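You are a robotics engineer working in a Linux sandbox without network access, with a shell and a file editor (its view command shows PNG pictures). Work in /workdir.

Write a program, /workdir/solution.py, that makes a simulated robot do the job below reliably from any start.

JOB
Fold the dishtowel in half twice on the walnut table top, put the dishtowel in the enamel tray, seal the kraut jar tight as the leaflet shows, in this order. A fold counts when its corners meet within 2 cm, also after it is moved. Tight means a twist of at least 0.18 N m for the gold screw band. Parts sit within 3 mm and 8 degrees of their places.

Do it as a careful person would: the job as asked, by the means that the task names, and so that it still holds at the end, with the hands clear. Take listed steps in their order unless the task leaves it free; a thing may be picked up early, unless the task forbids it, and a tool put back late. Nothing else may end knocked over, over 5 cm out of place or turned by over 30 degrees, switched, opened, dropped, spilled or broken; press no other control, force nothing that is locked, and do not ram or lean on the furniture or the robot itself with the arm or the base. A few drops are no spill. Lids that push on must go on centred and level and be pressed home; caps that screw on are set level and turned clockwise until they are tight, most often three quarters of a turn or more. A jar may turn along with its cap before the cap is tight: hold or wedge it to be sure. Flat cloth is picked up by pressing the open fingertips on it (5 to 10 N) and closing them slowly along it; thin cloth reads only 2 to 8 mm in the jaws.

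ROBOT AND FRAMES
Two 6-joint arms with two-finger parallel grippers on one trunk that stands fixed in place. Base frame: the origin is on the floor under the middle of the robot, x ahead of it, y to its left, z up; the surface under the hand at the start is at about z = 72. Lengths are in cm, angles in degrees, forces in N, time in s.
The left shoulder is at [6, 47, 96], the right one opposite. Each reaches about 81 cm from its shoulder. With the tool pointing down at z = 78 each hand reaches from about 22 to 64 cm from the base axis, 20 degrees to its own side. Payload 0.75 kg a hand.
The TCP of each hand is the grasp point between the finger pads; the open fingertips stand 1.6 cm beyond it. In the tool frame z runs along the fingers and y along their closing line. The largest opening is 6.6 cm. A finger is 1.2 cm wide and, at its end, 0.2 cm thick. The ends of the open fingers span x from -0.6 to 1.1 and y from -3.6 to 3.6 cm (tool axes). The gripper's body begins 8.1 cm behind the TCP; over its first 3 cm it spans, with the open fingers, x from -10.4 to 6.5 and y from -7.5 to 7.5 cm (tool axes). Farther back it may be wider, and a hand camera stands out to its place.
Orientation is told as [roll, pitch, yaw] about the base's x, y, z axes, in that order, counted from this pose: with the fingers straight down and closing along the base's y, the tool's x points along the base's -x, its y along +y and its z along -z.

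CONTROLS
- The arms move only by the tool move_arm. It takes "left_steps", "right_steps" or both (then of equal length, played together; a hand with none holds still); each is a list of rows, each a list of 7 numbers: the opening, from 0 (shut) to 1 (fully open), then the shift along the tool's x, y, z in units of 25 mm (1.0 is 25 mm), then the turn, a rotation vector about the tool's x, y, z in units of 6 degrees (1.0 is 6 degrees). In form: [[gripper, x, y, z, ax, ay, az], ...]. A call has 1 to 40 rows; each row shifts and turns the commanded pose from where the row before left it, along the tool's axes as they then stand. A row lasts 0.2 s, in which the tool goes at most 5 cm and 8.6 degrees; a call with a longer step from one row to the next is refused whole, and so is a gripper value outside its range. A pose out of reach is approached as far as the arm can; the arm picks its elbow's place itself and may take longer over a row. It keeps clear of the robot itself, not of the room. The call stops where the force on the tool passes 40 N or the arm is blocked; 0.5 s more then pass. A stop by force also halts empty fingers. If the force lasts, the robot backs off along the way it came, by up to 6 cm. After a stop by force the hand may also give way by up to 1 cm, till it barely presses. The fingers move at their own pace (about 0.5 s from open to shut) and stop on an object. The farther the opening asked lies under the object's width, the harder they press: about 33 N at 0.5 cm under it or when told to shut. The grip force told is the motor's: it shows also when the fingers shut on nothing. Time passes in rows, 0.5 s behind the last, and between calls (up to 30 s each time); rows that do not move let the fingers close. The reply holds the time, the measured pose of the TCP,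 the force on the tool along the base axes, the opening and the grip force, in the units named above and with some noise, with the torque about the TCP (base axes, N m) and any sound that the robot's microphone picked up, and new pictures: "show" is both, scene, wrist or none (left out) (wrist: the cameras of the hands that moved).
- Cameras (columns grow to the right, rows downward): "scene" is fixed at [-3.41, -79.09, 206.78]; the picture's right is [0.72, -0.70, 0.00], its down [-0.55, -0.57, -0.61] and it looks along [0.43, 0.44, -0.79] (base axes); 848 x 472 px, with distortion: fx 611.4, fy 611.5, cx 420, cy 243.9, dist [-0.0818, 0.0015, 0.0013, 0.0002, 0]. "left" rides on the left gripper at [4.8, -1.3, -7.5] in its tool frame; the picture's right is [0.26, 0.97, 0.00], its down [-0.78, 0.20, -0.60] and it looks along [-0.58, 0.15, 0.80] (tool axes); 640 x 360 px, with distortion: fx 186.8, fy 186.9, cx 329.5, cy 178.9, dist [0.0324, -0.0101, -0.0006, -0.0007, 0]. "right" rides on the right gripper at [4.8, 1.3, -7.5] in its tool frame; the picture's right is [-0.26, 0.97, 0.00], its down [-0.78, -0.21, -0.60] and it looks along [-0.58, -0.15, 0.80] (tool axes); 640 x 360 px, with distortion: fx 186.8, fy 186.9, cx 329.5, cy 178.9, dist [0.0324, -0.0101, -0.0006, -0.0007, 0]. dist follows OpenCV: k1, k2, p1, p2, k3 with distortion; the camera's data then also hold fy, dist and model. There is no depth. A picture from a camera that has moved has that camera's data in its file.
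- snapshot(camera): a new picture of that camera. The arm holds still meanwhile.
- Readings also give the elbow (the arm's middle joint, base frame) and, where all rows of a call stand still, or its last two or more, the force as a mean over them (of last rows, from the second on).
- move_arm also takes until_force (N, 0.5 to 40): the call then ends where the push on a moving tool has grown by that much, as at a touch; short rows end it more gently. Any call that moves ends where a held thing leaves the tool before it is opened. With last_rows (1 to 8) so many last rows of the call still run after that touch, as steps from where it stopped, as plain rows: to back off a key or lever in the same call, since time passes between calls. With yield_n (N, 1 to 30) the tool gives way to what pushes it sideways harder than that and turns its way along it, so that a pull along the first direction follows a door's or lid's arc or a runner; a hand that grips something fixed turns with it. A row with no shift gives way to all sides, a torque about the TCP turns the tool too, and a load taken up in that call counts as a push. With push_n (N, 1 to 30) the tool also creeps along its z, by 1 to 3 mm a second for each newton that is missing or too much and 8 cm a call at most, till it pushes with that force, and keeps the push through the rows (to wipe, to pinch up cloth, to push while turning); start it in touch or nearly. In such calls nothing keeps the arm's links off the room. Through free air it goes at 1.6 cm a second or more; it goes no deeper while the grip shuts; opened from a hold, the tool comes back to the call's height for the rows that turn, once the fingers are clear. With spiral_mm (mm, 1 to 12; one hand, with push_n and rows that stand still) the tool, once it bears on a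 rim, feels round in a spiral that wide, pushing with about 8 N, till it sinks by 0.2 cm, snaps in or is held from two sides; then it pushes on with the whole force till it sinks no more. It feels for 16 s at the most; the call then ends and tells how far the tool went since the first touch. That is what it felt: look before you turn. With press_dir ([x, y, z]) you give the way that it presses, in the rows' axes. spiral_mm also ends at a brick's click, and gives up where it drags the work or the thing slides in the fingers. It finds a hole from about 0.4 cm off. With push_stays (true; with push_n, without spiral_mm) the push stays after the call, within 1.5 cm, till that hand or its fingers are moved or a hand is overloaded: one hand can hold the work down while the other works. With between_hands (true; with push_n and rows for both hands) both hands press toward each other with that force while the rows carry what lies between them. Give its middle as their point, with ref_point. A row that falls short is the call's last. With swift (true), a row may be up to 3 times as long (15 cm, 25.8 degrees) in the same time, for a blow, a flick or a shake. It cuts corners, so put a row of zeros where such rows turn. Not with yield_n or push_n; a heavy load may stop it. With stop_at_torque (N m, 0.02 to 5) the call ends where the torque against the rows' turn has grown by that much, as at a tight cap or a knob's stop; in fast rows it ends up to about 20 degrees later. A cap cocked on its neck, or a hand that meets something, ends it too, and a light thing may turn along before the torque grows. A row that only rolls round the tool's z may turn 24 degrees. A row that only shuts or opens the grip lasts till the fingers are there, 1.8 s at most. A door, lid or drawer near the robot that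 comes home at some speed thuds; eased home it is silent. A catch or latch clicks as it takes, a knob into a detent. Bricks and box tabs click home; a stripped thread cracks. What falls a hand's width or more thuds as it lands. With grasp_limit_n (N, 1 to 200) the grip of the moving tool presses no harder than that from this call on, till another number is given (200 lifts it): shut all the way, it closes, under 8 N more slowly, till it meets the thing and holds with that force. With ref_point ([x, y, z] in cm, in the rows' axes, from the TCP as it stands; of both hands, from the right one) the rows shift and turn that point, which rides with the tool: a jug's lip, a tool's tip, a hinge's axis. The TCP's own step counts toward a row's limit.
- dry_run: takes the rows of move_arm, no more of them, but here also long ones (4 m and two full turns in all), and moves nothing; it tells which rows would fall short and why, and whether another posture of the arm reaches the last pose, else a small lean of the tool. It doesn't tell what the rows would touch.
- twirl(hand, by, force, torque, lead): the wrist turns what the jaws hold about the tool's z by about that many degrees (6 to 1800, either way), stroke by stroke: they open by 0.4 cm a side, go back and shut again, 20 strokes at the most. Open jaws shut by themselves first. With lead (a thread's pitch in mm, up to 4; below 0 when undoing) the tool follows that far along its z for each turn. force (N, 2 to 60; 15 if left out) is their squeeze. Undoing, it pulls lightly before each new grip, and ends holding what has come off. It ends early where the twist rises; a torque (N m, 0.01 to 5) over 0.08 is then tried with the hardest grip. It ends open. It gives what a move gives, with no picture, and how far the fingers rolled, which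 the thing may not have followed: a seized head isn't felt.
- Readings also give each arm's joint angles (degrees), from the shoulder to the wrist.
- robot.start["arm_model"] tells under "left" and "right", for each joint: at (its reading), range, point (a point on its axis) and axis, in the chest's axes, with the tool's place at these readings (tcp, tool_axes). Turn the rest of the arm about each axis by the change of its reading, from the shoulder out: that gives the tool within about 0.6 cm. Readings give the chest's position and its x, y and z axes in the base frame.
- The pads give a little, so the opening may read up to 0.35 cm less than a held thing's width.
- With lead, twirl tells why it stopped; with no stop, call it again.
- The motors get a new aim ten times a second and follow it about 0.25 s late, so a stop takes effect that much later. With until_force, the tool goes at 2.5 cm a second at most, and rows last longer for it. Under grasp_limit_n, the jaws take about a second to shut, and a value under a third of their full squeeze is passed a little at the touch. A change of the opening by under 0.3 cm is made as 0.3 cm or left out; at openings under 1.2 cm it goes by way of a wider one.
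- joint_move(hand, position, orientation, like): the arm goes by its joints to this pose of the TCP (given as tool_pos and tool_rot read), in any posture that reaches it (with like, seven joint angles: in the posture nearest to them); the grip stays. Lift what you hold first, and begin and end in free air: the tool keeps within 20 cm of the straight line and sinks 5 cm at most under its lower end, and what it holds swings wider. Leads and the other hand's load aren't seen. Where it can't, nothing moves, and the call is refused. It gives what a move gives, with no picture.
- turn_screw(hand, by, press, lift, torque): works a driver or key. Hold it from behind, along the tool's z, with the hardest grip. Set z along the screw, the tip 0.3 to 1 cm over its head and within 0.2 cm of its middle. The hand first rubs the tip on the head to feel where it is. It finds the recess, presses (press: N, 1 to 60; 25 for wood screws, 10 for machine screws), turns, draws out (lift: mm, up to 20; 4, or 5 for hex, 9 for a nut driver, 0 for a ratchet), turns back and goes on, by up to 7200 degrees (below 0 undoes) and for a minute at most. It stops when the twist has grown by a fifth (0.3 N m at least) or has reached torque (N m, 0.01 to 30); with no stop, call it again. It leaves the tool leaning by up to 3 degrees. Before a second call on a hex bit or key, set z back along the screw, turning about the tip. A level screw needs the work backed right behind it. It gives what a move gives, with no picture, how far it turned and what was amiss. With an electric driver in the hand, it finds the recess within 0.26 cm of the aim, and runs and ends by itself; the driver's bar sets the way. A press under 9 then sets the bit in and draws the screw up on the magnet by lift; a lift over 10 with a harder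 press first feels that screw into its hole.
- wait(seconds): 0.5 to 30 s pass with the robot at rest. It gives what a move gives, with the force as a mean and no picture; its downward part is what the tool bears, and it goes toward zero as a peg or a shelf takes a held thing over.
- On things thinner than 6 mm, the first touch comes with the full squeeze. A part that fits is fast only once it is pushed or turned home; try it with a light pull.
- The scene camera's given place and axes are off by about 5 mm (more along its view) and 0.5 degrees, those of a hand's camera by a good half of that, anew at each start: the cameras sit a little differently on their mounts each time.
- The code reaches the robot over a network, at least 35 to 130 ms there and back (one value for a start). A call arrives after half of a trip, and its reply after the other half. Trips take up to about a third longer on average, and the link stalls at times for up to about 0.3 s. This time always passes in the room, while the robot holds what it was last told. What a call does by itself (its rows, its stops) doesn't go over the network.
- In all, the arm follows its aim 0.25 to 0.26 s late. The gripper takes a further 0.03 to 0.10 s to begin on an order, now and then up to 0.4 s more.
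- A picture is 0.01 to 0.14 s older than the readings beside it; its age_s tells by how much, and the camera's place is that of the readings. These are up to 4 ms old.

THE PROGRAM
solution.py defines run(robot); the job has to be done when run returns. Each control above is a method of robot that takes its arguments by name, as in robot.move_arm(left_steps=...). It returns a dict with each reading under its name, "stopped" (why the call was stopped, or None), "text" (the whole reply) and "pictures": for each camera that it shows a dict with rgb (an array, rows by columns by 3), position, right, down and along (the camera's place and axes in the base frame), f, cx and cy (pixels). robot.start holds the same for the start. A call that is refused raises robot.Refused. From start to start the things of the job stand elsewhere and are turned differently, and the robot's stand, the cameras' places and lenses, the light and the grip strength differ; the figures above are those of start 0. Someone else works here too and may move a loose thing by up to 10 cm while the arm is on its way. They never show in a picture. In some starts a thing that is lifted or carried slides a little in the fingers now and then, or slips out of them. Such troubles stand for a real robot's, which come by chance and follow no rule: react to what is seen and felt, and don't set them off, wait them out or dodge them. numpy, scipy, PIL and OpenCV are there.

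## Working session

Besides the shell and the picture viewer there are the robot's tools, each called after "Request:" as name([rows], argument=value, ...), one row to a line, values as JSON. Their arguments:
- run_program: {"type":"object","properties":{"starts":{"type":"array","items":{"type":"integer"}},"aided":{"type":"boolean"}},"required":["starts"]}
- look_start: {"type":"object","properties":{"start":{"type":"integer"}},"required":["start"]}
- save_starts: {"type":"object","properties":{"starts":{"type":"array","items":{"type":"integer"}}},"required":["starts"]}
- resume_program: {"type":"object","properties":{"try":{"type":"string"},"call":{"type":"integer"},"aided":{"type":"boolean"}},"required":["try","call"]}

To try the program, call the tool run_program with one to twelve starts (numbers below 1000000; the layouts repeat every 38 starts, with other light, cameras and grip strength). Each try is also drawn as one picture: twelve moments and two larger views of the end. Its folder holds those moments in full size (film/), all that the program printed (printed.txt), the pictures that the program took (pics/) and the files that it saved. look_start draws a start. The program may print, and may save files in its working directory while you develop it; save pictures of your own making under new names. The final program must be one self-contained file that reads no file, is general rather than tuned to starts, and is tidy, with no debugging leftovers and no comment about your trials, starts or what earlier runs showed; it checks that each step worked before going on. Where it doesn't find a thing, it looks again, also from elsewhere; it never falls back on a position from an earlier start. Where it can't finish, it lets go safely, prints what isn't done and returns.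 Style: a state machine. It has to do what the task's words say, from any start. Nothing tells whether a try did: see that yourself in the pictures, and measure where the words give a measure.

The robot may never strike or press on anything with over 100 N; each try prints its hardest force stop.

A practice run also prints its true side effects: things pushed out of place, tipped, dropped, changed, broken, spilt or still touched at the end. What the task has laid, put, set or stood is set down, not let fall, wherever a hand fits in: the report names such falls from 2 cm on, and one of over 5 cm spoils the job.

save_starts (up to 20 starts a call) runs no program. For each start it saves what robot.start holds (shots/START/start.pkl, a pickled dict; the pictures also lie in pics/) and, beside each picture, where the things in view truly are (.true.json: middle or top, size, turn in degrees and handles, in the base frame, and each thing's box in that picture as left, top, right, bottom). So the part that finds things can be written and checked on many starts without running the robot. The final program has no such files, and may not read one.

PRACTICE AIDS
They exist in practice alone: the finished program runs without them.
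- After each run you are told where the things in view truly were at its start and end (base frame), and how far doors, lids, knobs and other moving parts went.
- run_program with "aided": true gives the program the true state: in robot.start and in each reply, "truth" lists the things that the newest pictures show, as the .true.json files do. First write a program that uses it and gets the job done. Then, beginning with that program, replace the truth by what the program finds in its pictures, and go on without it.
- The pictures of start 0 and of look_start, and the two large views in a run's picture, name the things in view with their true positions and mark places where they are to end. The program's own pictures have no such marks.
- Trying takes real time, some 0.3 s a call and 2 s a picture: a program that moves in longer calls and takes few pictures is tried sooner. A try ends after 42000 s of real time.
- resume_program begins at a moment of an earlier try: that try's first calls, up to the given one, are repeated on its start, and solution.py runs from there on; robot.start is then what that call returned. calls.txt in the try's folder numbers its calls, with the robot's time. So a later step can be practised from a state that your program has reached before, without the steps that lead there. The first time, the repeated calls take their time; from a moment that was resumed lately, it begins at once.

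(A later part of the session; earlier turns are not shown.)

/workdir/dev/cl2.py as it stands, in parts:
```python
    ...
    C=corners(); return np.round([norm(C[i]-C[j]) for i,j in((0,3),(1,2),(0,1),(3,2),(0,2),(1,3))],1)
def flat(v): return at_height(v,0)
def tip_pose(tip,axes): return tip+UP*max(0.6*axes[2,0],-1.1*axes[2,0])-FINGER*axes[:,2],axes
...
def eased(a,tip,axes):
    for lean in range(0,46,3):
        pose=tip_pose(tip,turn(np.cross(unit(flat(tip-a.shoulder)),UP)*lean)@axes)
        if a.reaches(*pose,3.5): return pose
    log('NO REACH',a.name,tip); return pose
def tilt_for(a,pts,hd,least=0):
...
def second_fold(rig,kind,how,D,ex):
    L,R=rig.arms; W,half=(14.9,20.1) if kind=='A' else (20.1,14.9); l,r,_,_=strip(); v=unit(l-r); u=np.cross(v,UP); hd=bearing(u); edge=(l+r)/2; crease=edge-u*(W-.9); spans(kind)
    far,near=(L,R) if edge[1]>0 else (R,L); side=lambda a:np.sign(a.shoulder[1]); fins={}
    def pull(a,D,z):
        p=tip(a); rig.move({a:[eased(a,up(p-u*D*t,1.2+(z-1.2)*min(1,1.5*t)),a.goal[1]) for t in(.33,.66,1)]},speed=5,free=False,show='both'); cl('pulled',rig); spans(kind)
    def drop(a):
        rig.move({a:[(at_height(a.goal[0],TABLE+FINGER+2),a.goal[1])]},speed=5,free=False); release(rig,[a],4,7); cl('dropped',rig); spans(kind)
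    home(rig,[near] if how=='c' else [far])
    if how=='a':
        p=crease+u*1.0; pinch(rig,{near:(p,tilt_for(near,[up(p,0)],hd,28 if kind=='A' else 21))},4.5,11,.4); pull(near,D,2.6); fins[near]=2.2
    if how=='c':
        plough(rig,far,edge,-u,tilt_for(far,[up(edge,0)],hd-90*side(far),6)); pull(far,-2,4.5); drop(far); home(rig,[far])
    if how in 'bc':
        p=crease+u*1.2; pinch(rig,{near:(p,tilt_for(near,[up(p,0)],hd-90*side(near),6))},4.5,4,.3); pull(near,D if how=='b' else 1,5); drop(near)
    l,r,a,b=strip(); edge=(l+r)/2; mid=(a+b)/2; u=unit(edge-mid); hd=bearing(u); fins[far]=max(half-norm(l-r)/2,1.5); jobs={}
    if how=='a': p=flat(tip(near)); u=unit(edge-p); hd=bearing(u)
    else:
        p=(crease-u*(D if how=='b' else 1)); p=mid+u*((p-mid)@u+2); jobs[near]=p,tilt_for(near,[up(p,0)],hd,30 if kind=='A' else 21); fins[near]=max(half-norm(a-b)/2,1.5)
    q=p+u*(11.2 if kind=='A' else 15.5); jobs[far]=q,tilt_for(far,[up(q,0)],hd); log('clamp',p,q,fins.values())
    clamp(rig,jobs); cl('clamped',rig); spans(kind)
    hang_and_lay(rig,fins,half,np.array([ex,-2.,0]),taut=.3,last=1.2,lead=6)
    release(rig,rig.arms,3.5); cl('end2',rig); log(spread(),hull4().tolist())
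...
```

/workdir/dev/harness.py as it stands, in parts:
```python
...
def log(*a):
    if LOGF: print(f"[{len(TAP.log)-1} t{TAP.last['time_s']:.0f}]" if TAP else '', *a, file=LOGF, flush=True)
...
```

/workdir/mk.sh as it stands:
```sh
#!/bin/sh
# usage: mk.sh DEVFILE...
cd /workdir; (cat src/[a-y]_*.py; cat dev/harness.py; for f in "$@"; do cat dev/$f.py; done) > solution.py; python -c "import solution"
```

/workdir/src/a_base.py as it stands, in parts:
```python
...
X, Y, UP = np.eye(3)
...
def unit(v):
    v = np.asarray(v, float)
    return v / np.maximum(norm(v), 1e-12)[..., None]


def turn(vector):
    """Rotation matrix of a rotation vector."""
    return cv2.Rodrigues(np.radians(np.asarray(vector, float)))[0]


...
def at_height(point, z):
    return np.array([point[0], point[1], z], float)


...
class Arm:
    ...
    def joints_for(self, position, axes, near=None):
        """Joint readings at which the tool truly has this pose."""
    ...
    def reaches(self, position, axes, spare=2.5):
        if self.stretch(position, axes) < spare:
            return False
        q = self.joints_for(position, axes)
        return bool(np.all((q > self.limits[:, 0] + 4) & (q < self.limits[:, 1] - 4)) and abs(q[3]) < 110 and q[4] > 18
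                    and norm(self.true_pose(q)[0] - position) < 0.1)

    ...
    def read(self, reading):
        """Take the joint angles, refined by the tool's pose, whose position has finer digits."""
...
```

```bash
cd /workdir; python - <<'E'
s=open('dev/cl2.py').read()
s=s.replace("def flat(v): return at_height(v,0)","def flat(v): return np.asarray(v,float)*[1,1,0]")
s=s.replace("""    for lean in range(0,46,3):
        pose=tip_pose(tip,turn(np.cross(unit(flat(tip-a.shoulder)),UP)*lean)@axes)
        if a.reaches(*pose,3.5): return pose
    log('NO REACH',a.name,tip); return pose""","""    for lean in sorted(range(-24,46,3),key=abs):
        pose=tip_pose(tip,turn(np.cross(unit(flat(tip-a.shoulder)),UP)*lean)@axes)
        if a.reaches(*pose,3.5): return pose
    log('NO REACH',a.name,tip,a.joints_for(*tip_pose(tip,axes)).round()); return tip_pose(tip,axes)""")
s=s.replace("hd-90*side(far),6)","hd-90*side(far),18)")
open('dev/cl2.py','w').write(s)
E
./mk.sh cl2 x8; cd dev; OMP_NUM_THREADS=1 python mockc.py "[3,13,4,6,5,14,0,7,8,11,2,10]" | cut -c1-220; grep -h "NO REACH" /tmp/mock{3,13,0,7}.txt
```

```text
3 ('A', 'a', 5, 'mid') ok t110 gap (np.float64(0.6), 17) bad 0 [] noreach 0
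13 ('A', 'a', 7, 'corner') ok t126 gap (np.float64(0.6), 17) bad 0 [] noreach 1
4 ('A', 'b', 4, 'corner') ok t127 gap (np.float64(1.1), 20) bad 0 [] noreach 1
6 ('A', 'b', 6, 'mid') ok t114 gap (np.float64(0.8), 20) bad 0 [] noreach 0
5 ('A', 'c', 0, 'mid') ok t131 gap (np.float64(1.2), 29) bad 0 [] noreach 0
14 ('A', 'c', 0, 'corner') ok t145 gap (np.float64(1.2), 29) bad 0 [] noreach 1
0 ('B', 'a', 5, 'corner') ok t125 gap (np.float64(0.9), 20) bad 8 [(40, 'right', array([ 14.,  72.,  25.,   5.,  61., -90.]), array([ 71., -29.,  77.]))] noreach 1
7 ('B', 'a', 7, 'mid') ok t125 gap (np.float64(1.4), 10) bad 0 [] noreach 0
8 ('B', 'b', 6, 'mid') ok t129 gap (np.float64(1.7), 23) bad 0 [] noreach 0
11 ('B', 'b', 8, 'corner') ok t117 gap (np.float64(1.7), 20) bad 0 [] noreach 0
2 ('B', 'c', 0, 'corner') ok t146 gap (np.float64(2.1), 32) bad 1 [(17, 'right', array([ 40.,  70.,  42.,  27.,  77., -55.]), array([43., -5., 71.]))] noreach 0
10 ('B', 'c', 0, 'mid') ok t149 gap (np.float64(2.1), 32) bad 1 [(17, 'right', array([ 40.,  70.,  42.,  27.,  77., -55.]), array([43., -5., 71.]))] noreach 0
[31 t82] NO REACH right [29.47 -8.14 84.  ] [  59.   27.   91.   -0.   61. -173.]
[38 t103] NO REACH right [ 81.89 -37.2   76.  ] [  7.  82.   0.   2.  97. -96.]
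```

Request:
run_program(starts=[3,13,4,6,5,14,0,7,8,11,2,10], aided=true)

```text
start 3: the program ran to its end; ended at 61 s after 24 calls; force stops 0; side effects: none; picture: runs/024_start3/film.png
truly, at the start (base frame, cm): dishtowel middle [45.9, -0.1, 72.1], its own corners [[30.7, 20.8, 72.1], [30.7, -19.4, 72.1], [60.5, -20.4, 72.1], [60.4, 19.9, 72.1]], 100% lying open; walnut table top top [59.0, 2.0, 72.0], turned -90.0 degrees; enamel tray top [50.7, -34.0, 72.4], turned -96.0 degrees; kraut jar middle [51.0, 30.5, 77.7], turned 166.0 degrees; stoneware pickle weight middle [61.9, 26.5, 73.0], turned 3.0 degrees; orange jar gasket middle [57.7, 45.5, 74.4], turned -96.0 degrees; white airlock lid middle [37.8, 30.6, 73.0], turned 128.0 degrees; black rubber bung middle [65.6, 43.7, 72.9], turned 84.0 degrees; clear airlock chamber middle [51.9, 51.9, 74.5], turned 129.0 degrees; green airlock bell middle [69.7, 31.0, 73.5], turned -70.0 degrees; gold screw band middle [33.9, 46.8, 72.9], turned -153.0 degrees; red airlock cap middle [29.0, 31.0, 72.8], turned -39.0 degrees; airlock parts board middle [51.7, 46.2, 73.5], turned -96.0 degrees; enamel tray middle [50.7, -34.0, 73.2], turned -96.0 degrees
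truly, at the end (base frame, cm): dishtowel middle [38.9, 0.0, 72.4], its own corners [[46.7, 19.5, 72.1], [40.5, -19.3, 72.1], [40.6, -20.6, 72.3], [46.7, 18.2, 72.3]], 49% lying open; walnut table top top [59.0, 2.0, 72.0], turned -90.0 degrees; enamel tray top [50.7, -34.0, 72.4], turned -96.0 degrees; kraut jar middle [51.0, 30.5, 77.7], turned 166.0 degrees; stoneware pickle weight middle [61.9, 26.5, 73.0], turned 3.0 degrees; orange jar gasket middle [57.7, 45.5, 74.4], turned -96.0 degrees; white airlock lid middle [37.8, 30.6, 73.0], turned 128.0 degrees; black rubber bung middle [65.6, 43.7, 72.9], turned 84.0 degrees; clear airlock chamber middle [51.9, 51.9, 74.5], turned 129.0 degrees; green airlock bell middle [69.7, 31.0, 73.5], turned -70.0 degrees; gold screw band middle [33.9, 46.8, 72.9], turned -153.0 degrees; red airlock cap middle [29.0, 31.0, 72.8], turned -39.0 degrees; enamel tray middle [50.7, -34.0, 73.2], turned -96.0 degrees; kraut jar leaflet middle [77.6, 4.2, 85.3], turned -92.0 degrees
tilt_for(near,[up(p,0)],hd,28 if kind=='A' else 21))},4.5,11,.4); pull(near,D,2.6); fins[near]=2.2
                    ~~~~~^^^^^^^^^^^^^^^^^^^^^^^^^^^^^^^^^^^^^^^^^^^^^^^^^^^^^^^^^^^^^^^^^^^^^^^^^^^^^^
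  File "solution.py", line 1655, in pinch
    raise Trouble('missed')
<run_path>.Trouble: missed

start 13: the program ran to its end; ended at 52 s after 25 calls; force stops 0; side effects: none; picture: runs/024_start13/film.png
truly, at the start (base frame, cm): dishtowel middle [41.0, -5.1, 72.1], its own corners [[25.7, 15.8, 72.1], [25.8, -24.4, 72.1], [55.5, -25.4, 72.1], [55.4, 14.9, 72.1]], 100% lying open; walnut table top top [54.0, -3.0, 72.0], turned -90.0 degrees; kraut jar middle [50.3, 21.0, 77.7], turned -96.0 degrees; stoneware pickle weight middle [53.9, 29.7, 73.0], turned -98.0 degrees; orange jar gasket middle [62.3, 44.4, 74.4], turned -69.0 degrees; white airlock lid middle [38.5, 21.5, 73.0], turned -90.0 degrees; black rubber bung middle [42.5, 16.4, 72.9], turned 11.0 degrees; clear airlock chamber middle [36.3, 45.3, 74.5], turned -61.0 degrees; green airlock bell middle [23.6, 38.3, 73.5], turned -63.0 degrees; gold screw band middle [28.8, 21.1, 72.9], turned -162.0 degrees; red airlock cap middle [37.4, 34.6, 72.8], turned -117.0 degrees; airlock parts board middle [56.7, 42.3, 73.5], turned -69.0 degrees
truly, at the end (base frame, cm): dishtowel middle [41.7, -3.3, 72.3], its own corners [[47.7, 17.7, 72.2], [47.9, -22.4, 72.1], [48.1, -23.3, 72.3], [47.8, 16.2, 72.3]], 52% lying open; walnut table top top [54.0, -3.0, 72.0], turned -90.0 degrees; enamel tray top [46.4, -44.2, 72.4], turned -101.0 degrees; kraut jar middle [50.3, 21.0, 77.7], turned -96.0 degrees; stoneware pickle weight middle [53.9, 29.7, 73.0], turned -98.0 degrees; orange jar gasket middle [62.3, 44.4, 74.4], turned -69.0 degrees; white airlock lid middle [38.5, 21.5, 73.0], turned -90.0 degrees; black rubber bung middle [40.8, 16.1, 73.1], turned 124.0 degrees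; clear airlock chamber middle [36.3, 45.3, 74.5], turned -61.0 degrees; green airlock bell middle [23.6, 38.3, 73.5], turned -63.0 degrees; gold screw band middle [28.8, 21.1, 72.9], turned -162.0 degrees; red airlock cap middle [37.4, 34.6, 72.8], turned -117.0 degrees; enamel tray middle [46.4, -44.2, 73.2], turned -101.0 degrees; kraut jar leaflet middle [77.3, 7.0, 85.3], turned -89.0 degrees
tilt_for(near,[up(p,0)],hd,28 if kind=='A' else 21))},4.5,11,.4); pull(near,D,2.6); fins[near]=2.2
                    ~~~~~^^^^^^^^^^^^^^^^^^^^^^^^^^^^^^^^^^^^^^^^^^^^^^^^^^^^^^^^^^^^^^^^^^^^^^^^^^^^^^
  File "solution.py", line 1655, in pinch
    raise Trouble('missed')
<run_path>.Trouble: missed

start 4: the program ran to its end; ended at 156 s after 53 calls; force stops 0; side effects: none; picture: runs/024_start4/film.png
truly, at the start (base frame, cm): dishtowel middle [45.9, -0.1, 72.1], its own corners [[30.7, 20.8, 72.1], [30.7, -19.4, 72.1], [60.5, -20.4, 72.1], [60.4, 19.9, 72.1]], 100% lying open; walnut table top top [59.0, 2.0, 72.0], turned -90.0 degrees; enamel tray top [53.2, -38.2, 72.4], turned -89.0 degrees; kraut jar middle [56.6, 25.5, 77.7], turned -81.0 degrees; stoneware pickle weight middle [52.5, 33.8, 73.0], turned -3.0 degrees; orange jar gasket middle [54.8, 43.5, 74.4], turned -103.0 degrees; white airlock lid middle [45.5, 31.3, 73.0], turned -146.0 degrees; black rubber bung middle [62.1, 48.4, 72.9], turned -80.0 degrees; clear airlock chamber middle [25.9, 31.7, 74.5], turned 35.0 degrees; green airlock bell middle [66.7, 26.1, 73.5], turned 24.0 degrees; gold screw band middle [35.3, 25.6, 72.9], turned -27.0 degrees; red airlock cap middle [34.6, 40.8, 72.8], turned 49.0 degrees; airlock parts board middle [49.0, 44.8, 73.5], turned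 -103.0 degrees
truly, at the end (base frame, cm): dishtowel middle [56.4, -39.1, 73.0], its own corners [[45.3, -31.3, 72.5], [48.1, -31.3, 72.6], [48.1, -31.8, 72.5], [48.4, -31.4, 73.0]], 27% lying open; walnut table top top [59.0, 2.0, 72.0], turned -90.0 degrees; enamel tray top [53.2, -38.2, 72.4], turned -89.0 degrees; kraut jar middle [56.6, 25.5, 77.7], turned -81.0 degrees; stoneware pickle weight middle [52.5, 33.8, 73.0], turned -3.0 degrees; orange jar gasket middle [54.8, 43.5, 74.4], turned -103.0 degrees; white airlock lid middle [45.5, 31.3, 73.0], turned -146.0 degrees; black rubber bung middle [62.1, 48.4, 72.9], turned -80.0 degrees; clear airlock chamber middle [25.9, 31.7, 74.5], turned 35.0 degrees; green airlock bell middle [66.7, 26.1, 73.5], turned 24.0 degrees; gold screw band middle [35.3, 25.6, 72.9], turned -27.0 degrees; red airlock cap middle [34.6, 40.8, 72.8], turned 49.0 degrees; enamel tray middle [53.2, -38.2, 73.2], turned -89.0 degrees; airlock parts board middle [49.0, 44.8, 73.5], turned -103.0 degrees

start 6: the program ran to its end; ended at 155 s after 52 calls; force stops 0; side effects: none; picture: runs/024_start6/film.png
truly, at the start (base frame, cm): dishtowel middle [46.9, -5.9, 72.1], its own corners [[30.7, 14.3, 72.1], [32.5, -25.8, 72.1], [62.2, -25.6, 72.1], [60.4, 14.6, 72.1]], 100% lying open; walnut table top top [59.0, -3.0, 72.0], turned -90.0 degrees; enamel tray top [43.9, -43.5, 72.4], turned -79.0 degrees; kraut jar middle [60.3, 21.4, 77.7], turned -77.0 degrees; stoneware pickle weight middle [38.5, 21.3, 73.0], turned -180.0 degrees; orange jar gasket middle [56.0, 38.3, 74.4], turned -87.0 degrees; white airlock lid middle [49.0, 20.5, 73.0], turned -34.0 degrees; black rubber bung middle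 [44.9, 28.9, 72.9], turned 150.0 degrees; clear airlock chamber middle [33.4, 28.0, 74.5], turned -162.0 degrees; green airlock bell middle [51.1, 46.0, 73.5], turned 124.0 degrees; gold screw band middle [31.7, 35.8, 72.9], turned 151.0 degrees; red airlock cap middle [64.4, 34.2, 72.8], turned 137.0 degrees; airlock parts board middle [50.0, 38.0, 73.5], turned -87.0 degrees
truly, at the end (base frame, cm): dishtowel middle [43.3, -43.1, 73.2], its own corners [[56.1, -46.2, 72.5], [53.7, -48.1, 72.5], [53.7, -46.0, 72.5], [52.1, -49.6, 72.6]], 27% lying open; walnut table top top [59.0, -3.0, 72.0], turned -90.0 degrees; enamel tray top [43.9, -43.5, 72.4], turned -79.0 degrees; kraut jar middle [60.3, 21.4, 77.7], turned -77.0 degrees; stoneware pickle weight middle [38.5, 21.3, 73.0], turned -180.0 degrees; orange jar gasket middle [56.0, 38.3, 74.4], turned -87.0 degrees; white airlock lid middle [49.0, 20.5, 73.0], turned -34.0 degrees; black rubber bung middle [44.9, 28.9, 72.9], turned 150.0 degrees; green airlock bell middle [51.1, 46.0, 73.5], turned 124.0 degrees; gold screw band middle [31.7, 35.8, 72.9], turned 151.0 degrees; red airlock cap middle [64.4, 34.2, 72.8], turned 137.0 degrees; airlock parts board middle [50.0, 38.0, 73.5], turned -87.0 degrees; enamel tray middle [43.9, -43.5, 73.2], turned -79.0 degrees

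start 5: the program ran to its end; ended at 153 s after 63 calls; force stops 0; side effects: kraut towel is still touched; picture: runs/024_start5/film.png
truly, at the start (base frame, cm): dishtowel middle [44.2, -0.2, 72.1], its own corners [[28.0, 20.0, 72.1], [29.8, -20.1, 72.1], [59.5, -19.8, 72.1], [57.7, 20.4, 72.1]], 100% lying open; walnut table top top [59.0, 2.0, 72.0], turned -90.0 degrees; kraut jar middle [52.9, 33.0, 77.7], turned -90.0 degrees; stoneware pickle weight middle [45.3, 54.7, 73.0], turned -55.0 degrees; orange jar gasket middle [56.5, 43.0, 74.4], turned -90.0 degrees; white airlock lid middle [66.5, 47.4, 73.0], turned -114.0 degrees; black rubber bung middle [51.9, 49.0, 72.9], turned -23.0 degrees; clear airlock chamber middle [37.5, 26.7, 74.5], turned 41.0 degrees; green airlock bell middle [72.1, 30.7, 73.5], turned 37.0 degrees; gold screw band middle [28.6, 36.0, 72.9], turned 167.0 degrees; red airlock cap middle [40.9, 24.5, 72.8], turned 122.0 degrees; airlock parts board middle [50.5, 43.0, 73.5], turned -90.0 degrees; kraut jar leaflet middle [75.6, -0.2, 85.3], turned -83.0 degrees
truly, at the end (base frame, cm): dishtowel middle [40.1, -6.9, 73.4], its own corners [[44.8, 11.1, 72.1], [40.9, -23.5, 72.2], [49.3, -5.6, 72.1], [45.3, -4.5, 72.7]], 30% lying open; walnut table top top [59.0, 2.0, 72.0], turned -90.0 degrees; enamel tray top [56.0, -38.0, 72.4], turned -95.0 degrees; kraut jar middle [52.9, 33.0, 77.7], turned -90.0 degrees; stoneware pickle weight middle [45.3, 54.7, 73.0], turned -55.0 degrees; orange jar gasket middle [56.5, 43.0, 74.4], turned -90.0 degrees; white airlock lid middle [66.5, 47.4, 73.0], turned -114.0 degrees; black rubber bung middle [51.9, 49.0, 72.9], turned -23.0 degrees; clear airlock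 chamber middle [37.5, 26.7, 74.5], turned 41.0 degrees; green airlock bell middle [72.1, 30.7, 73.5], turned 37.0 degrees; gold screw band middle [28.6, 36.0, 72.9], turned 167.0 degrees; red airlock cap middle [40.9, 24.5, 72.8], turned 122.0 degrees; enamel tray middle [56.0, -38.0, 73.2], turned -95.0 degrees; airlock parts board middle [50.5, 43.0, 73.5], turned -90.0 degrees; kraut jar leaflet middle [75.6, -0.2, 85.3], turned -83.0 degrees
File "solution.py", line 1740, in transfer
    pinch(rig,{R:(p,A)},6.4,6,.3); cl('taken',rig); hh=18.; dphi=wrap(bearing(-ax)-bearing(d)); B=turn(UP*dphi)@A; end=t-ax*8
    ~~~~~^^^^^^^^^^^^^^^^^^^^^^^^
  File "solution.py", line 1655, in pinch
    raise Trouble('missed')
<run_path>.Trouble: missed

start 14: the program ran to its end; ended at 181 s after 65 calls; force stops 0; side effects: none; picture: runs/024_start14/film.png
truly, at the start (base frame, cm): dishtowel middle [47.4, -1.5, 72.1], its own corners [[32.1, 19.4, 72.1], [32.1, -20.8, 72.1], [61.8, -21.8, 72.1], [61.8, 18.4, 72.1]], 100% lying open; walnut table top top [59.0, 2.0, 72.0], turned -90.0 degrees; enamel tray top [54.0, -38.2, 72.4], turned -117.0 degrees; kraut jar middle [50.1, 29.1, 77.7], turned -71.0 degrees; stoneware pickle weight middle [67.7, 33.8, 73.0], turned -110.0 degrees; orange jar gasket middle [56.5, 43.0, 74.4], turned -90.0 degrees; white airlock lid middle [60.8, 32.5, 73.0], turned 98.0 degrees; black rubber bung middle [62.9, 40.4, 72.9], turned -159.0 degrees; clear airlock chamber middle [26.3, 29.6, 74.5], turned 118.0 degrees; green airlock bell middle [36.7, 33.7, 73.5], turned 156.0 degrees; gold screw band middle [55.5, 55.7, 72.9], turned -122.0 degrees; red airlock cap middle [37.7, 24.5, 72.8], turned -49.0 degrees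; airlock parts board middle [50.5, 43.0, 73.5], turned -90.0 degrees
truly, at the end (base frame, cm): dishtowel middle [52.8, -26.2, 73.7], its own corners [[63.0, -12.7, 72.1], [56.8, -20.7, 72.1], [59.4, -36.9, 72.5], [63.5, -36.9, 72.5]], 44% lying open; walnut table top top [59.0, 2.0, 72.0], turned -90.0 degrees; enamel tray top [54.0, -38.2, 72.4], turned -117.0 degrees; kraut jar middle [50.1, 29.1, 77.7], turned -71.0 degrees; stoneware pickle weight middle [67.7, 33.8, 73.0], turned -110.0 degrees; orange jar gasket middle [56.5, 43.0, 74.4], turned -90.0 degrees; white airlock lid middle [60.8, 32.5, 73.0], turned 98.0 degrees; black rubber bung middle [62.9, 40.4, 72.9], turned -159.0 degrees; clear airlock chamber middle [26.3, 29.6, 74.5], turned 118.0 degrees; green airlock bell middle [36.7, 33.7, 73.5], turned 156.0 degrees; gold screw band middle [55.5, 55.7, 72.9], turned -122.0 degrees; red airlock cap middle [37.7, 24.5, 72.8], turned -49.0 degrees; enamel tray middle [54.0, -38.2, 73.2], turned -117.0 degrees; airlock parts board middle [50.5, 43.0, 73.5], turned -90.0 degrees

start 0: the program ran to its end; ended at 26 s after 12 calls; force stops 0; side effects: kraut towel is still touched; picture: runs/024_start0/film.png
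truly, at the start (base frame, cm): dishtowel middle [50.9, -5.1, 72.1], its own corners [[35.7, 15.8, 72.1], [35.7, -24.4, 72.1], [65.5, -25.4, 72.1], [65.4, 14.9, 72.1]], 100% lying open; walnut table top top [64.0, -3.0, 72.0], turned -90.0 degrees; enamel tray top [62.4, -41.7, 72.4], turned -114.0 degrees; kraut jar middle [67.7, 20.4, 77.7], turned 87.0 degrees; stoneware pickle weight middle [48.4, 36.5, 73.0], turned -60.0 degrees; orange jar gasket middle [68.4, 36.6, 74.4], turned -96.0 degrees; white airlock lid middle [50.7, 22.9, 73.0], turned -70.0 degrees; black rubber bung middle [50.1, 29.0, 72.9], turned 98.0 degrees; clear airlock chamber middle [40.1, 34.4, 74.5], turned 155.0 degrees; green airlock bell middle [57.9, 23.4, 73.5], turned -62.0 degrees; gold screw band middle [53.5, 51.2, 72.9], turned 62.0 degrees; red airlock cap middle [41.9, 31.6, 72.8], turned -80.0 degrees
truly, at the end (base frame, cm): dishtowel middle [43.2, -4.8, 72.2], its own corners [[28.2, 13.6, 72.1], [28.1, -21.3, 72.1], [57.8, -22.3, 72.1], [57.9, 11.2, 72.1]], 88% lying open; walnut table top top [64.0, -3.0, 72.0], turned -90.0 degrees; enamel tray top [62.4, -41.7, 72.4], turned -114.0 degrees; kraut jar middle [67.7, 20.4, 77.7], turned 87.0 degrees; stoneware pickle weight middle [48.4, 36.5, 73.0], turned -60.0 degrees; orange jar gasket middle [68.4, 36.6, 74.4], turned -96.0 degrees; white airlock lid middle [50.7, 22.9, 73.0], turned -70.0 degrees; black rubber bung middle [50.1, 29.0, 72.9], turned 98.0 degrees; clear airlock chamber middle [40.1, 34.4, 74.5], turned 155.0 degrees; green airlock bell middle [57.9, 23.4, 73.5], turned -62.0 degrees; gold screw band middle [53.5, 51.2, 72.9], turned 62.0 degrees; red airlock cap middle [41.9, 31.6, 72.8],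 turned -80.0 degrees; kraut jar leaflet middle [85.0, 5.3, 85.3], turned -86.0 degrees; enamel tray middle [62.4, -41.7, 73.2], turned -114.0 degrees; airlock parts board middle [62.5, 37.3, 73.5], turned -96.0 degrees
ree=False)
    ~~~~~~~~^^^^^^^^^^^^^^^^^^^^^^^^^^^^^^^^^^^^^^^^^^^^^^^^^^^^^^^^^^^^^^^^^^^^^^^^^^^^^^
  File "solution.py", line 643, in move
    raise Trouble("a move was cut short: " + self.stopped)
<run_path>.Trouble: a move was cut short: left hand out of reach, approached as far as the arm can

start 7: the program ran to its end; ended at 160 s after 55 calls; force stops 0; side effects: none; picture: runs/024_start7/film.png
truly, at the start (base frame, cm): dishtowel middle [43.4, 0.2, 72.1], its own corners [[28.6, 21.4, 72.1], [27.9, -18.8, 72.1], [57.6, -20.4, 72.1], [58.2, 19.9, 72.1]], 100% lying open; walnut table top top [59.0, 2.0, 72.0], turned -90.0 degrees; enamel tray top [50.2, -39.2, 72.4], turned -117.0 degrees; kraut jar middle [49.4, 30.0, 77.7], turned -2.0 degrees; stoneware pickle weight middle [69.2, 40.2, 73.0], turned -7.0 degrees; orange jar gasket middle [56.4, 45.1, 74.4], turned -78.0 degrees; white airlock lid middle [38.8, 27.2, 73.0], turned -108.0 degrees; black rubber bung middle [53.3, 35.7, 73.1], turned 38.0 degrees; clear airlock chamber middle [31.0, 42.7, 74.5], turned 58.0 degrees; green airlock bell middle [27.3, 33.3, 73.5], turned 139.0 degrees; gold screw band middle [28.1, 26.1, 72.9], turned -152.0 degrees; red airlock cap middle [67.7, 29.9, 72.8], turned 64.0 degrees; airlock parts board middle [50.5, 43.9, 73.5], turned -78.0 degrees; enamel tray middle [50.2, -39.2, 73.2], turned -117.0 degrees
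truly, at the end (base frame, cm): dishtowel middle [49.4, -40.8, 73.9], its own corners [[57.9, -35.5, 72.7], [58.5, -34.9, 72.6], [51.7, -41.9, 72.5], [58.9, -47.9, 72.5]], 26% lying open; walnut table top top [59.0, 2.0, 72.0], turned -90.0 degrees; enamel tray top [50.2, -39.2, 72.4], turned -117.0 degrees; kraut jar middle [49.4, 30.0, 77.7], turned -2.0 degrees; stoneware pickle weight middle [69.2, 40.2, 73.0], turned -7.0 degrees; orange jar gasket middle [56.4, 45.1, 74.4], turned -78.0 degrees; white airlock lid middle [38.8, 27.2, 73.0], turned -108.0 degrees; green airlock bell middle [27.3, 33.3, 73.5], turned 139.0 degrees; red airlock cap middle [67.7, 29.9, 72.8], turned 64.0 degrees; enamel tray middle [50.2, -39.2, 73.2], turned -117.0 degrees; airlock parts board middle [50.5, 43.9, 73.5], turned -78.0 degrees

start 8: the program ran to its end; ended at 177 s after 59 calls; force stops 0; side effects: none; picture: runs/024_start8/film.png
truly, at the start (base frame, cm): dishtowel middle [49.3, -11.0, 72.1], its own corners [[34.2, 10.0, 72.1], [34.0, -30.2, 72.1], [63.7, -31.4, 72.1], [63.9, 8.9, 72.1]], 100% lying open; walnut table top top [59.0, -8.0, 72.0], turned -90.0 degrees; enamel tray top [54.5, -47.2, 72.4], turned -83.0 degrees; kraut jar middle [61.6, 20.3, 77.7], turned -163.0 degrees; stoneware pickle weight middle [46.2, 12.3, 73.0], turned 179.0 degrees; orange jar gasket middle [55.8, 32.6, 74.4], turned -105.0 degrees; white airlock lid middle [42.7, 21.4, 73.0], turned 8.0 degrees; black rubber bung middle [63.4, 37.8, 72.9], turned -95.0 degrees; clear airlock chamber middle [50.7, 22.5, 74.5], turned -55.0 degrees; green airlock bell middle [37.1, 28.3, 73.5], turned 4.0 degrees; gold screw band middle [31.1, 16.8, 72.9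], turned 168.0 degrees; red airlock cap middle [28.7, 33.8, 72.8], turned 116.0 degrees; airlock parts board middle [50.0, 34.1, 73.5], turned -105.0 degrees
truly, at the end (base frame, cm): dishtowel middle [54.7, -38.8, 74.0], its own corners [[68.5, -37.2, 74.5], [52.8, -19.7, 72.4], [67.0, -43.0, 73.7], [49.3, -48.4, 73.1]], 38% lying open; walnut table top top [59.0, -8.0, 72.0], turned -90.0 degrees; enamel tray top [54.4, -47.2, 72.4], turned -83.0 degrees; kraut jar middle [61.6, 20.3, 77.7], turned -163.0 degrees; stoneware pickle weight middle [46.2, 12.3, 73.0], turned 179.0 degrees; white airlock lid middle [42.7, 21.4, 73.0], turned 8.0 degrees; clear airlock chamber middle [50.7, 22.5, 74.5], turned -55.0 degrees; green airlock bell middle [37.1, 28.3, 73.5], turned 4.0 degrees; gold screw band middle [31.1, 16.8, 72.9], turned 168.0 degrees; red airlock cap middle [28.7, 33.8, 72.8], turned 116.0 degrees; airlock parts board middle [50.0, 34.1, 73.5], turned -105.0 degrees; enamel tray middle [54.4, -47.2, 73.2], turned -83.0 degrees

start 11: the program ran to its end; ended at 154 s after 51 calls; force stops 0; side effects: none; picture: runs/024_start11/film.png
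truly, at the start (base frame, cm): dishtowel middle [40.9, -5.1, 72.1], its own corners [[25.7, 15.8, 72.1], [25.7, -24.4, 72.1], [55.5, -25.4, 72.1], [55.4, 14.9, 72.1]], 100% lying open; walnut table top top [54.0, -3.0, 72.0], turned -90.0 degrees; enamel tray top [53.4, -42.0, 72.4], turned -64.0 degrees; kraut jar middle [50.2, 23.0, 77.7], turned -82.0 degrees; stoneware pickle weight middle [34.5, 34.6, 73.0], turned -134.0 degrees; orange jar gasket middle [59.2, 39.2, 74.4], turned -124.0 degrees; white airlock lid middle [30.5, 24.7, 73.0], turned 24.0 degrees; black rubber bung middle [32.7, 16.5, 72.9], turned 171.0 degrees; clear airlock chamber middle [44.3, 17.7, 73.6], turned 1.0 degrees; green airlock bell middle [60.6, 24.2, 73.5], turned -45.0 degrees; gold screw band middle [36.4, 43.7, 72.9], turned 162.0 degrees; red airlock cap middle [37.3, 21.2, 72.8], turned 2.0 degrees; kraut jar leaflet middle [74.2, -0.6, 85.3], turned -94.0 degrees; airlock parts board middle [54.3, 42.5, 73.5], turned -124.0 degrees
truly, at the end (base frame, cm): dishtowel middle [50.6, -42.3, 73.2], its own corners [[52.1, -34.4, 73.6], [52.5, -29.6, 75.8], [49.3, -29.3, 76.1], [58.5, -37.5, 72.5]], 31% lying open; walnut table top top [54.0, -3.0, 72.0], turned -90.0 degrees; enamel tray top [53.4, -42.0, 72.4], turned -64.0 degrees; kraut jar middle [50.2, 23.0, 77.7], turned -82.0 degrees; stoneware pickle weight middle [34.5, 34.6, 73.0], turned -134.0 degrees; orange jar gasket middle [59.2, 39.2, 74.4], turned -124.0 degrees; white airlock lid middle [30.5, 24.7, 73.0], turned 24.0 degrees; black rubber bung middle [32.7, 16.5, 72.9], turned 171.0 degrees; clear airlock chamber middle [40.2, 17.7, 73.6], turned 173.0 degrees; green airlock bell middle [60.6,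 24.2, 73.5], turned -45.0 degrees; gold screw band middle [36.4, 43.7, 72.9], turned 162.0 degrees; red airlock cap middle [37.2, 21.3, 72.8], turned 3.0 degrees; enamel tray middle [53.4, -42.0, 73.2], turned -64.0 degrees; airlock parts board middle [54.3, 42.5, 73.5], turned -124.0 degrees

start 2: the program ran to its end; ended at 99 s after 41 calls; force stops 0; side effects: none; picture: runs/024_start2/film.png
truly, at the start (base frame, cm): dishtowel middle [43.9, -9.4, 72.1], its own corners [[29.8, 12.3, 72.1], [27.8, -27.9, 72.1], [57.4, -30.4, 72.1], [59.4, 9.8, 72.1]], 100% lying open; walnut table top top [59.0, -8.0, 72.0], turned -90.0 degrees; enamel tray top [50.6, -46.4, 72.4], turned -73.0 degrees; kraut jar middle [61.9, 19.6, 77.7], turned -152.0 degrees; stoneware pickle weight middle [36.6, 20.6, 73.0], turned -141.0 degrees; orange jar gasket middle [62.1, 35.1, 74.4], turned -114.0 degrees; white airlock lid middle [34.6, 28.0, 73.0], turned 180.0 degrees; black rubber bung middle [44.6, 16.0, 72.9], turned -178.0 degrees; clear airlock chamber middle [61.9, 41.9, 74.5], turned 108.0 degrees; green airlock bell middle [39.9, 37.5, 73.5], turned 55.0 degrees; gold screw band middle [45.7, 24.5, 72.9], turned -113.0 degrees; red airlock cap middle [29.9, 17.8, 72.8], turned -28.0 degrees; airlock parts board middle [56.7, 37.5, 73.5], turned -114.0 degrees
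truly, at the end (base frame, cm): dishtowel middle [36.8, -2.0, 72.2], its own corners [[44.3, 15.2, 72.1], [45.5, 12.4, 72.1], [47.2, -16.7, 72.1], [48.7, -13.4, 72.1]], 53% lying open; walnut table top top [59.0, -8.0, 72.0], turned -90.0 degrees; enamel tray top [50.6, -46.4, 72.4], turned -73.0 degrees; kraut jar middle [61.9, 19.6, 77.7], turned -152.0 degrees; orange jar gasket middle [62.1, 35.1, 74.4], turned -114.0 degrees; black rubber bung middle [44.6, 16.0, 72.9], turned -178.0 degrees; clear airlock chamber middle [61.9, 41.9, 74.5], turned 108.0 degrees; green airlock bell middle [39.9, 37.5, 73.5], turned 55.0 degrees; gold screw band middle [45.7, 24.5, 72.9], turned -113.0 degrees; red airlock cap middle [29.9, 17.8, 72.8], turned -28.0 degrees; enamel tray middle [50.6, -46.4, 73.2], turned -73.0 degrees
r:(p,tilt_for(near,[up(p,0)],hd-90*side(near),6))},4.5,4,.3); pull(near,D if how=='b' else 1,5); drop(near)
                    ~~~~~^^^^^^^^^^^^^^^^^^^^^^^^^^^^^^^^^^^^^^^^^^^^^^^^^^^^^^^^^^^^^^^^^^^^^
  File "solution.py", line 1655, in pinch
    raise Trouble('missed')
<run_path>.Trouble: missed

start 10: the program ran to its end; ended at 200 s after 70 calls; force stops 0; side effects: none; picture: runs/024_start10/film.png
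truly, at the start (base frame, cm): dishtowel middle [45.9, -10.1, 72.1], its own corners [[30.7, 10.8, 72.1], [30.7, -29.4, 72.1], [60.5, -30.4, 72.1], [60.4, 9.9, 72.1]], 100% lying open; walnut table top top [59.0, -8.0, 72.0], turned -90.0 degrees; enamel tray top [50.4, -49.0, 72.4], turned -66.0 degrees; kraut jar middle [44.1, 16.7, 77.7], turned -30.0 degrees; stoneware pickle weight middle [53.8, 22.5, 73.0], turned 139.0 degrees; orange jar gasket middle [59.9, 33.3, 74.4], turned -89.0 degrees; white airlock lid middle [26.7, 32.0, 73.0], turned 91.0 degrees; black rubber bung middle [58.6, 40.2, 72.9], turned 90.0 degrees; clear airlock chamber middle [39.6, 26.2, 74.5], turned -128.0 degrees; green airlock bell middle [62.0, 44.8, 73.5], turned 84.0 degrees; gold screw band middle [31.3, 17.8, 72.9], turned 173.0 degrees; red airlock cap middle [35.8, 36.4, 72.8], turned -174.0 degrees; airlock parts board middle [53.9, 33.2, 73.5], turned -89.0 degrees
truly, at the end (base frame, cm): dishtowel middle [51.1, -50.0, 73.1], its own corners [[62.4, -44.0, 73.5], [55.8, -39.5, 72.7], [56.0, -37.9, 72.5], [54.4, -46.1, 72.5]], 31% lying open; walnut table top top [59.0, -8.0, 72.0], turned -90.0 degrees; enamel tray top [50.4, -49.0, 72.4], turned -66.0 degrees; kraut jar middle [43.9, 17.8, 77.7], turned -37.0 degrees; stoneware pickle weight middle [53.8, 22.5, 73.0], turned 139.0 degrees; orange jar gasket middle [59.9, 33.3, 74.4], turned -89.0 degrees; white airlock lid middle [26.7, 32.0, 73.0], turned 91.0 degrees; black rubber bung middle [58.6, 40.2, 72.9], turned 90.0 degrees; clear airlock chamber middle [39.6, 26.2, 74.5], turned -128.0 degrees; green airlock bell middle [62.0, 44.8, 73.5], turned 84.0 degrees; gold screw band middle [31.3, 17.8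, 72.9], turned 173.0 degrees; red airlock cap middle [35.8, 36.4, 72.8], turned -174.0 degrees; airlock parts board middle [53.9, 33.2, 73.5], turned -89.0 degrees; enamel tray middle [50.4, -49.0, 73.2], turned -66.0 degrees
```

```bash
cd /workdir; cat > dev/sm.sh <<'E'
#!/bin/sh
# sm.sh RUN PATTERN STARTS...
r=$1; p=$2; shift 2
for s in "$@"; do echo "== $s"; grep -E "$p" /workdir/runs/${r}_start$s/log.txt | sed -E 's/^\[([0-9]+) t[0-9]+\]/\1/; s/\], \[/|/g; s/, / /g; s/np.float64//g; s/ 72\.[0-3]([]|])/\1/g' | cut -c1-${W:-170}; done
E
chmod +x dev/sm.sh; dev/sm.sh 024 "\('|spans|^\[[0-9]+ t[0-9]+\] \[|clamped|end2|missed|STOP" 4 6 5 14 7 8 11 10 2 | sed -E 's/(spans [^]]*\] [0-9.]+).*/\1/'
```

```text
== 4
1 ('A' 'b' 4 'corner') 24.5
1 jobs [('left' array([45.56 15.32  0.  ]) (0.0)) ('right' array([ 45.59 -14.87   0.  ]) (0.0))]
12 [ 1.3  1.3 39.9 39.9 41.2 38.6]
12 spans [(39.9) (39.9)] 39.7
20 spans [(36.6) (35.4)] 37.6
23 spans [(36.6) (35.5)] 37.8
29 clamped l[29.7 -2.4 74.8] w0.21 r[41.9 -1.3 74.8] w0.36 | [[42.4 17.0|44.5 -17.2|44.5 -17.7|42.5 14.8]] 75.8
29 spans [(34.3) (32.6)] 36.4
34 end2 l[29.6 4.6 83.8] w6.57 r[29.5 -7.8 83.1] w6.55 | [[48.8 -9.6|44.8 -9.1|44.6 -8.3|46.4 -9.4 72.4]] 74.2
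34 [2.4 0.8 4.  2.1 4.4 1.6] [[26.4 -7.6 72.5|48.8 -9.6|48.1 5.0 72.5|28.7 6.7 73.9]]
52 [3.1 0.5 2.8 0.7 2.8 0.5] [[46.4 -45.9 73.3|63.4 -47.1 73.9|66.1 -32.8 74.2|45.3 -31.3 72.5]]
== 6
1 ('A' 'b' 6 'mid') 24.5
1 jobs [('left' array([45.77  9.46  0.  ]) (0.0)) ('right' array([ 47.13 -20.71   0.  ]) (0.0))]
12 [ 1.3  1.2 40.  39.9 41.2 38.7]
12 spans [(40.0) (39.9)] 39.7
20 spans [(36.1) (34.8)] 37.7
23 spans [(36.2) (35.0)] 38.1
29 clamped l[29.4 -3.7 74.8] w0.23 r[41.4 -2.2 75.0] w0.3 | [[41.3 16.8|44.7 -17.3|44.8 -18.0|41.6 14.6]] 75.7
29 spans [(34.3) (32.8)] 37.0
34 end2 l[29.5 4.6 84.1] w6.6 r[29.2 -8.1 82.9] w6.6 | [[50.2 -7.7|45.8 -7.7|45.2 -6.8|46.0 -10.1]] 75.2
34 [4.8 1.1 4.4 3.4 5.1 2.4] [[26.8 -7.6 73.9|50.2 -7.7|48.2 4.7|28.9 6.8 73.9]]
51 [5.3 2.1 3.1 3.9 2.4 2.2] [[32.5 -37.6 73.3|34.3 -51.7 72.5|56.1 -46.2 72.5|51.1 -34.7 74.7]]
== 5
1 ('A' 'c' 0 'mid') 24.5
1 jobs [('left' array([43.07 15.21  0.  ]) (0.0)) ('right' array([ 44.43 -14.96   0.  ]) (0.0))]
12 [ 1.5  1.2 40.2 39.9 41.4 38.7]
12 spans [(40.2) (39.9)] 39.5
20 spans [(38.2) (35.2)] 39.5
23 spans [(38.4) (35.4)] 39.5
31 spans [(38.8) (36.6)] 33.9
34 spans [(39.1) (37.0)] 34.3
42 clamped l[29.2 -3.0 74.7] w0.0 r[41.0 -1.4 73.9] w0.2 | [[38.7 16.6|40.2 -21.1|42.1 -20.7|39.6 14.7]] 74.9
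42 spans [(37.7) (35.5)] 33.3
47 end2 l[29.6 4.7 83.0] w6.6 r[29.2 -8.2 84.4] w6.6 | [[45.0 12.9|41.1 -21.0|49.3 -3.3 73.2|46.5 -4.0 75.1]] 79.7
47 [17.2 19.5 34.1  3.5 16.8 18.1] [[29.6 -7.9 73.3|41.1 -21.0|49.3 -3.3 73.2|45.0 12.9]]
58 missed ['right']
62 missed ['right']
    pinch(rig,{R:(p,A)},6.4,6,.3); cl('taken',rig); hh=18.; dphi=wrap(bearing(-ax)-bearing(d)); B=turn(UP*dphi)@A; end=t-ax*8
    raise Trouble('missed')
<run_path>.Trouble: missed
== 14
1 ('A' 'c' 0 'corner') 24.5
1 jobs [('left' array([46.95 13.9   0.  ]) (0.0)) ('right' array([ 46.95 -16.3    0.  ]) (0.0))]
12 [ 1.3  1.1 40.1 39.9 41.1 38.9]
12 spans [(40.1) (39.9)] 39.6
18 spans [(34.4) (31.7)] 38.5
21 spans [(34.5) (31.9)] 38.8
28 missed ['left']
33 spans [(34.6) (32.3)] 34.6
36 spans [(34.5) (32.3)] 34.7
44 clamped l[28.8 -4.0 74.7] w0.18 r[40.6 -1.8 74.5] w0.32 | [[39.0 15.1|42.1 -18.4|45.0 -16.0|40.0 12.9]] 75.5
44 spans [(33.6) (29.3)] 34.5
49 end2 l[29.4 4.9 83.8] w6.59 r[29.5 -8.0 82.8] w6.59 | [[49.2 5.3|43.2 7.1|44.3 -7.5|50.7 -5.9]] 76.3
49 [11.3 14.6  6.3  6.6 13.7 15. ] [[28.3 -7.8 73.4|50.7 -5.9|51.8 10.2|29.1 6.2 74.6]]
64 [24.2 16.4 10.1  4.1 24.5 17.5] [[50.3 -11.9|43.3 -39.9 74.1|63.5 -36.9 72.5|62.7 -11.0]]
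== 7
1 ('B' 'a' 7 'mid') 24.5
5 jobs [('right' array([50.46 -2.59  0.  ]) (21.0)) ('left' array([31.49 -1.51  0.  ]) (15.0))]
16 [29.6 29.5  1.4  0.5 30.1 29.1]
16 spans [(29.6) (29.5)] 29.1
22    STOP stopped in row 3 (left hand): the held thing left the tool; the commanded pose is now the measured one
25 spans [(24.3) (26.2)] 24.7
33 clamped l[28.2 -2.9 77.3] w0.23 r[44.1 -3.8 74.3] w0.35 | [[46.7 6.9|45.9 8.9|46.1 -16.4|46.0 -14.5]] 77.3
33 spans [(21.4) (25.3)] 24.3
38 end2 l[29.4 6.6 83.6] w6.59 r[29.2 -10.4 82.6] w6.59 | [[40.9 -11.9 72.4|42.7 -10.6|41.4 -12.8|38.4 -12.7]] 75.7
38 [2.6 2.6 2.2 3.  1.1 4.8] [[26.2 -10.2|41.4 -12.8|43.4 6.5|29.1 6.7 73.1]]
54 [12.4  9.8  0.9  9.4  8.9 13. ] [[40.7 -40.5 73.7|58.9 -47.9 72.5|58.5 -34.9 72.6|39.7 -31.0 72.5]]
== 8
1 ('B' 'b' 6 'mid') 24.5
6 jobs [('right' array([50.79 -8.4   0.  ]) (6.0)) ('left' array([31.81 -7.5   0.  ]) (15.0))]
17 [29.7 28.8  1.9  0.5 29.9 28.6]
17 spans [(29.7) (28.8)] 29.7
25 spans [(29.6) (28.9)] 28.1
28 spans [(29.6) (28.9)] 27.0
36 clamped l[29.4 -4.9 75.0] w0.0 r[45.1 -3.4 74.2] w0.0 | [[45.2 11.9 73.1|44.1 10.9|45.6 -18.0|46.0 -17.7]] 74.3
36 spans [(29.6) (28.9)] 27.5
41 end2 l[29.6 6.3 82.9] w6.6 r[29.3 -10.2 82.8] w6.6 | [[45.3 11.9 73.1|44.1 10.9|45.6 -18.1|46.0 -17.8]] 74.3
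41 [29.7 29.   1.9  0.5 30.  28.8] [[25.5 8.9 73.6|26.3 -18.7 73.5|46.0 -17.8|45.3 11.9 73.1]]
58 [22.3 27.3 23.6 18.5  6.  28.9] [[43.4 -51.0 72.7|53.3 -52.7 73.0|68.5 -37.2 74.5|52.8 -19.7 72.4]]
== 11
1 ('B' 'b' 8 'corner') 19.5
1 jobs [('right' array([50.07 -5.08  0.  ]) (12.0)) ('left' array([31.08 -4.47  0.  ]) (15.0))]
11 [29.3 27.4  4.9  3.2 32.  24.6]
11 spans [(29.3) (27.4)] 29.9
19 spans [(29.5) (29.2)] 22.9
22 spans [(29.6) (29.3)] 26.7
29 clamped l[29.1 -3.1 74.6] w0.19 r[44.9 -1.9 74.5] w0.0 | [[40.4 13.9|43.5 10.7|42.4 -18.8|43.4 -14.8]] 74.7
29 spans [(28.9) (29.5)] 25.8
34 end2 l[29.3 6.8 83.0] w6.58 r[29.4 -9.9 83.0] w6.6 | [[47.5 5.7 72.4|48.3 7.2|35.5 10.3|40.5 0.9]] 76.6
34 [ 8.5 13.2  1.7 10.6 12.9 10. ] [[29.1 9.2 74.6|35.2 -4.8|48.3 7.2|41.9 16.4 74.3]]
50 [ 7.2  3.2  5.3 12.8  6.3 10.5] [[39.6 -40.8 72.8|51.6 -52.8 74.5|61.6 -47.9 72.8|49.3 -29.3 76.1]]
== 10
1 ('B' 'c' 0 'mid') 24.5
6 jobs [('right' array([50.7  -7.09  0.  ]) (9.0)) ('left' array([31.7  -6.51  0.  ]) (15.0))]
17 [29.2 29.7  2.8  2.9 32.  26.9]
17 spans [(29.2) (29.7)] 29.4
25 spans [(22.7) (21.7)] 29.5
28 spans [(23.6) (22.9)] 29.5
34 missed ['left']
39 spans [(26.1) (26.5)] 25.6
42 spans [(26.1) (26.6)] 25.9
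48 clamped l[28.4 -3.2 74.7] w0.18 r[44.2 -1.1 75.0] w0.0 | [[42.5 13.2|45.1 11.6|47.5 -15.9|47.9 -13.4]] 76.1
48 spans [(27.1) (27.6)] 25.8
53 end2 l[29.2 6.5 83.5] w6.59 r[29.4 -9.9 83.6] w6.55 | [[48.4 4.3|48.9 3.3|33.9 5.1|34.5 3.0]] 77.1
53 [14.  15.1  1.1  2.2 14.5 14.4] [[27.2 6.4 72.8|41.1 -6.9 73.5|48.9 3.3|35.6 16.2]]
69 [8.3 1.6 8.  8.4 8.9 6.7] [[38.8 -46.8 72.5|44.2 -58.8 74.4|61.7 -55.4 74.0|56.0 -37.9 72.5]]
== 2
1 ('B' 'c' 0 'corner') 24.5
6 jobs [('right' array([50.64 -7.15  0.  ]) (9.0)) ('left' array([31.71 -5.55  0.  ]) (15.0))]
11    STOP stopped in row 3 (right hand): the held thing left the tool; the commanded pose is now the measured one
18 [29.7 28.8  4.2  3.2 32.4 25.9]
18 spans [(29.7) (28.8)] 29.5
26 spans [(23.2) (23.5)] 29.7
29 spans [(27.8) (28.1)] 29.7
36 missed ['left']
40 missed ['left']
    raise Trouble('missed')
<run_path>.Trouble: missed
```

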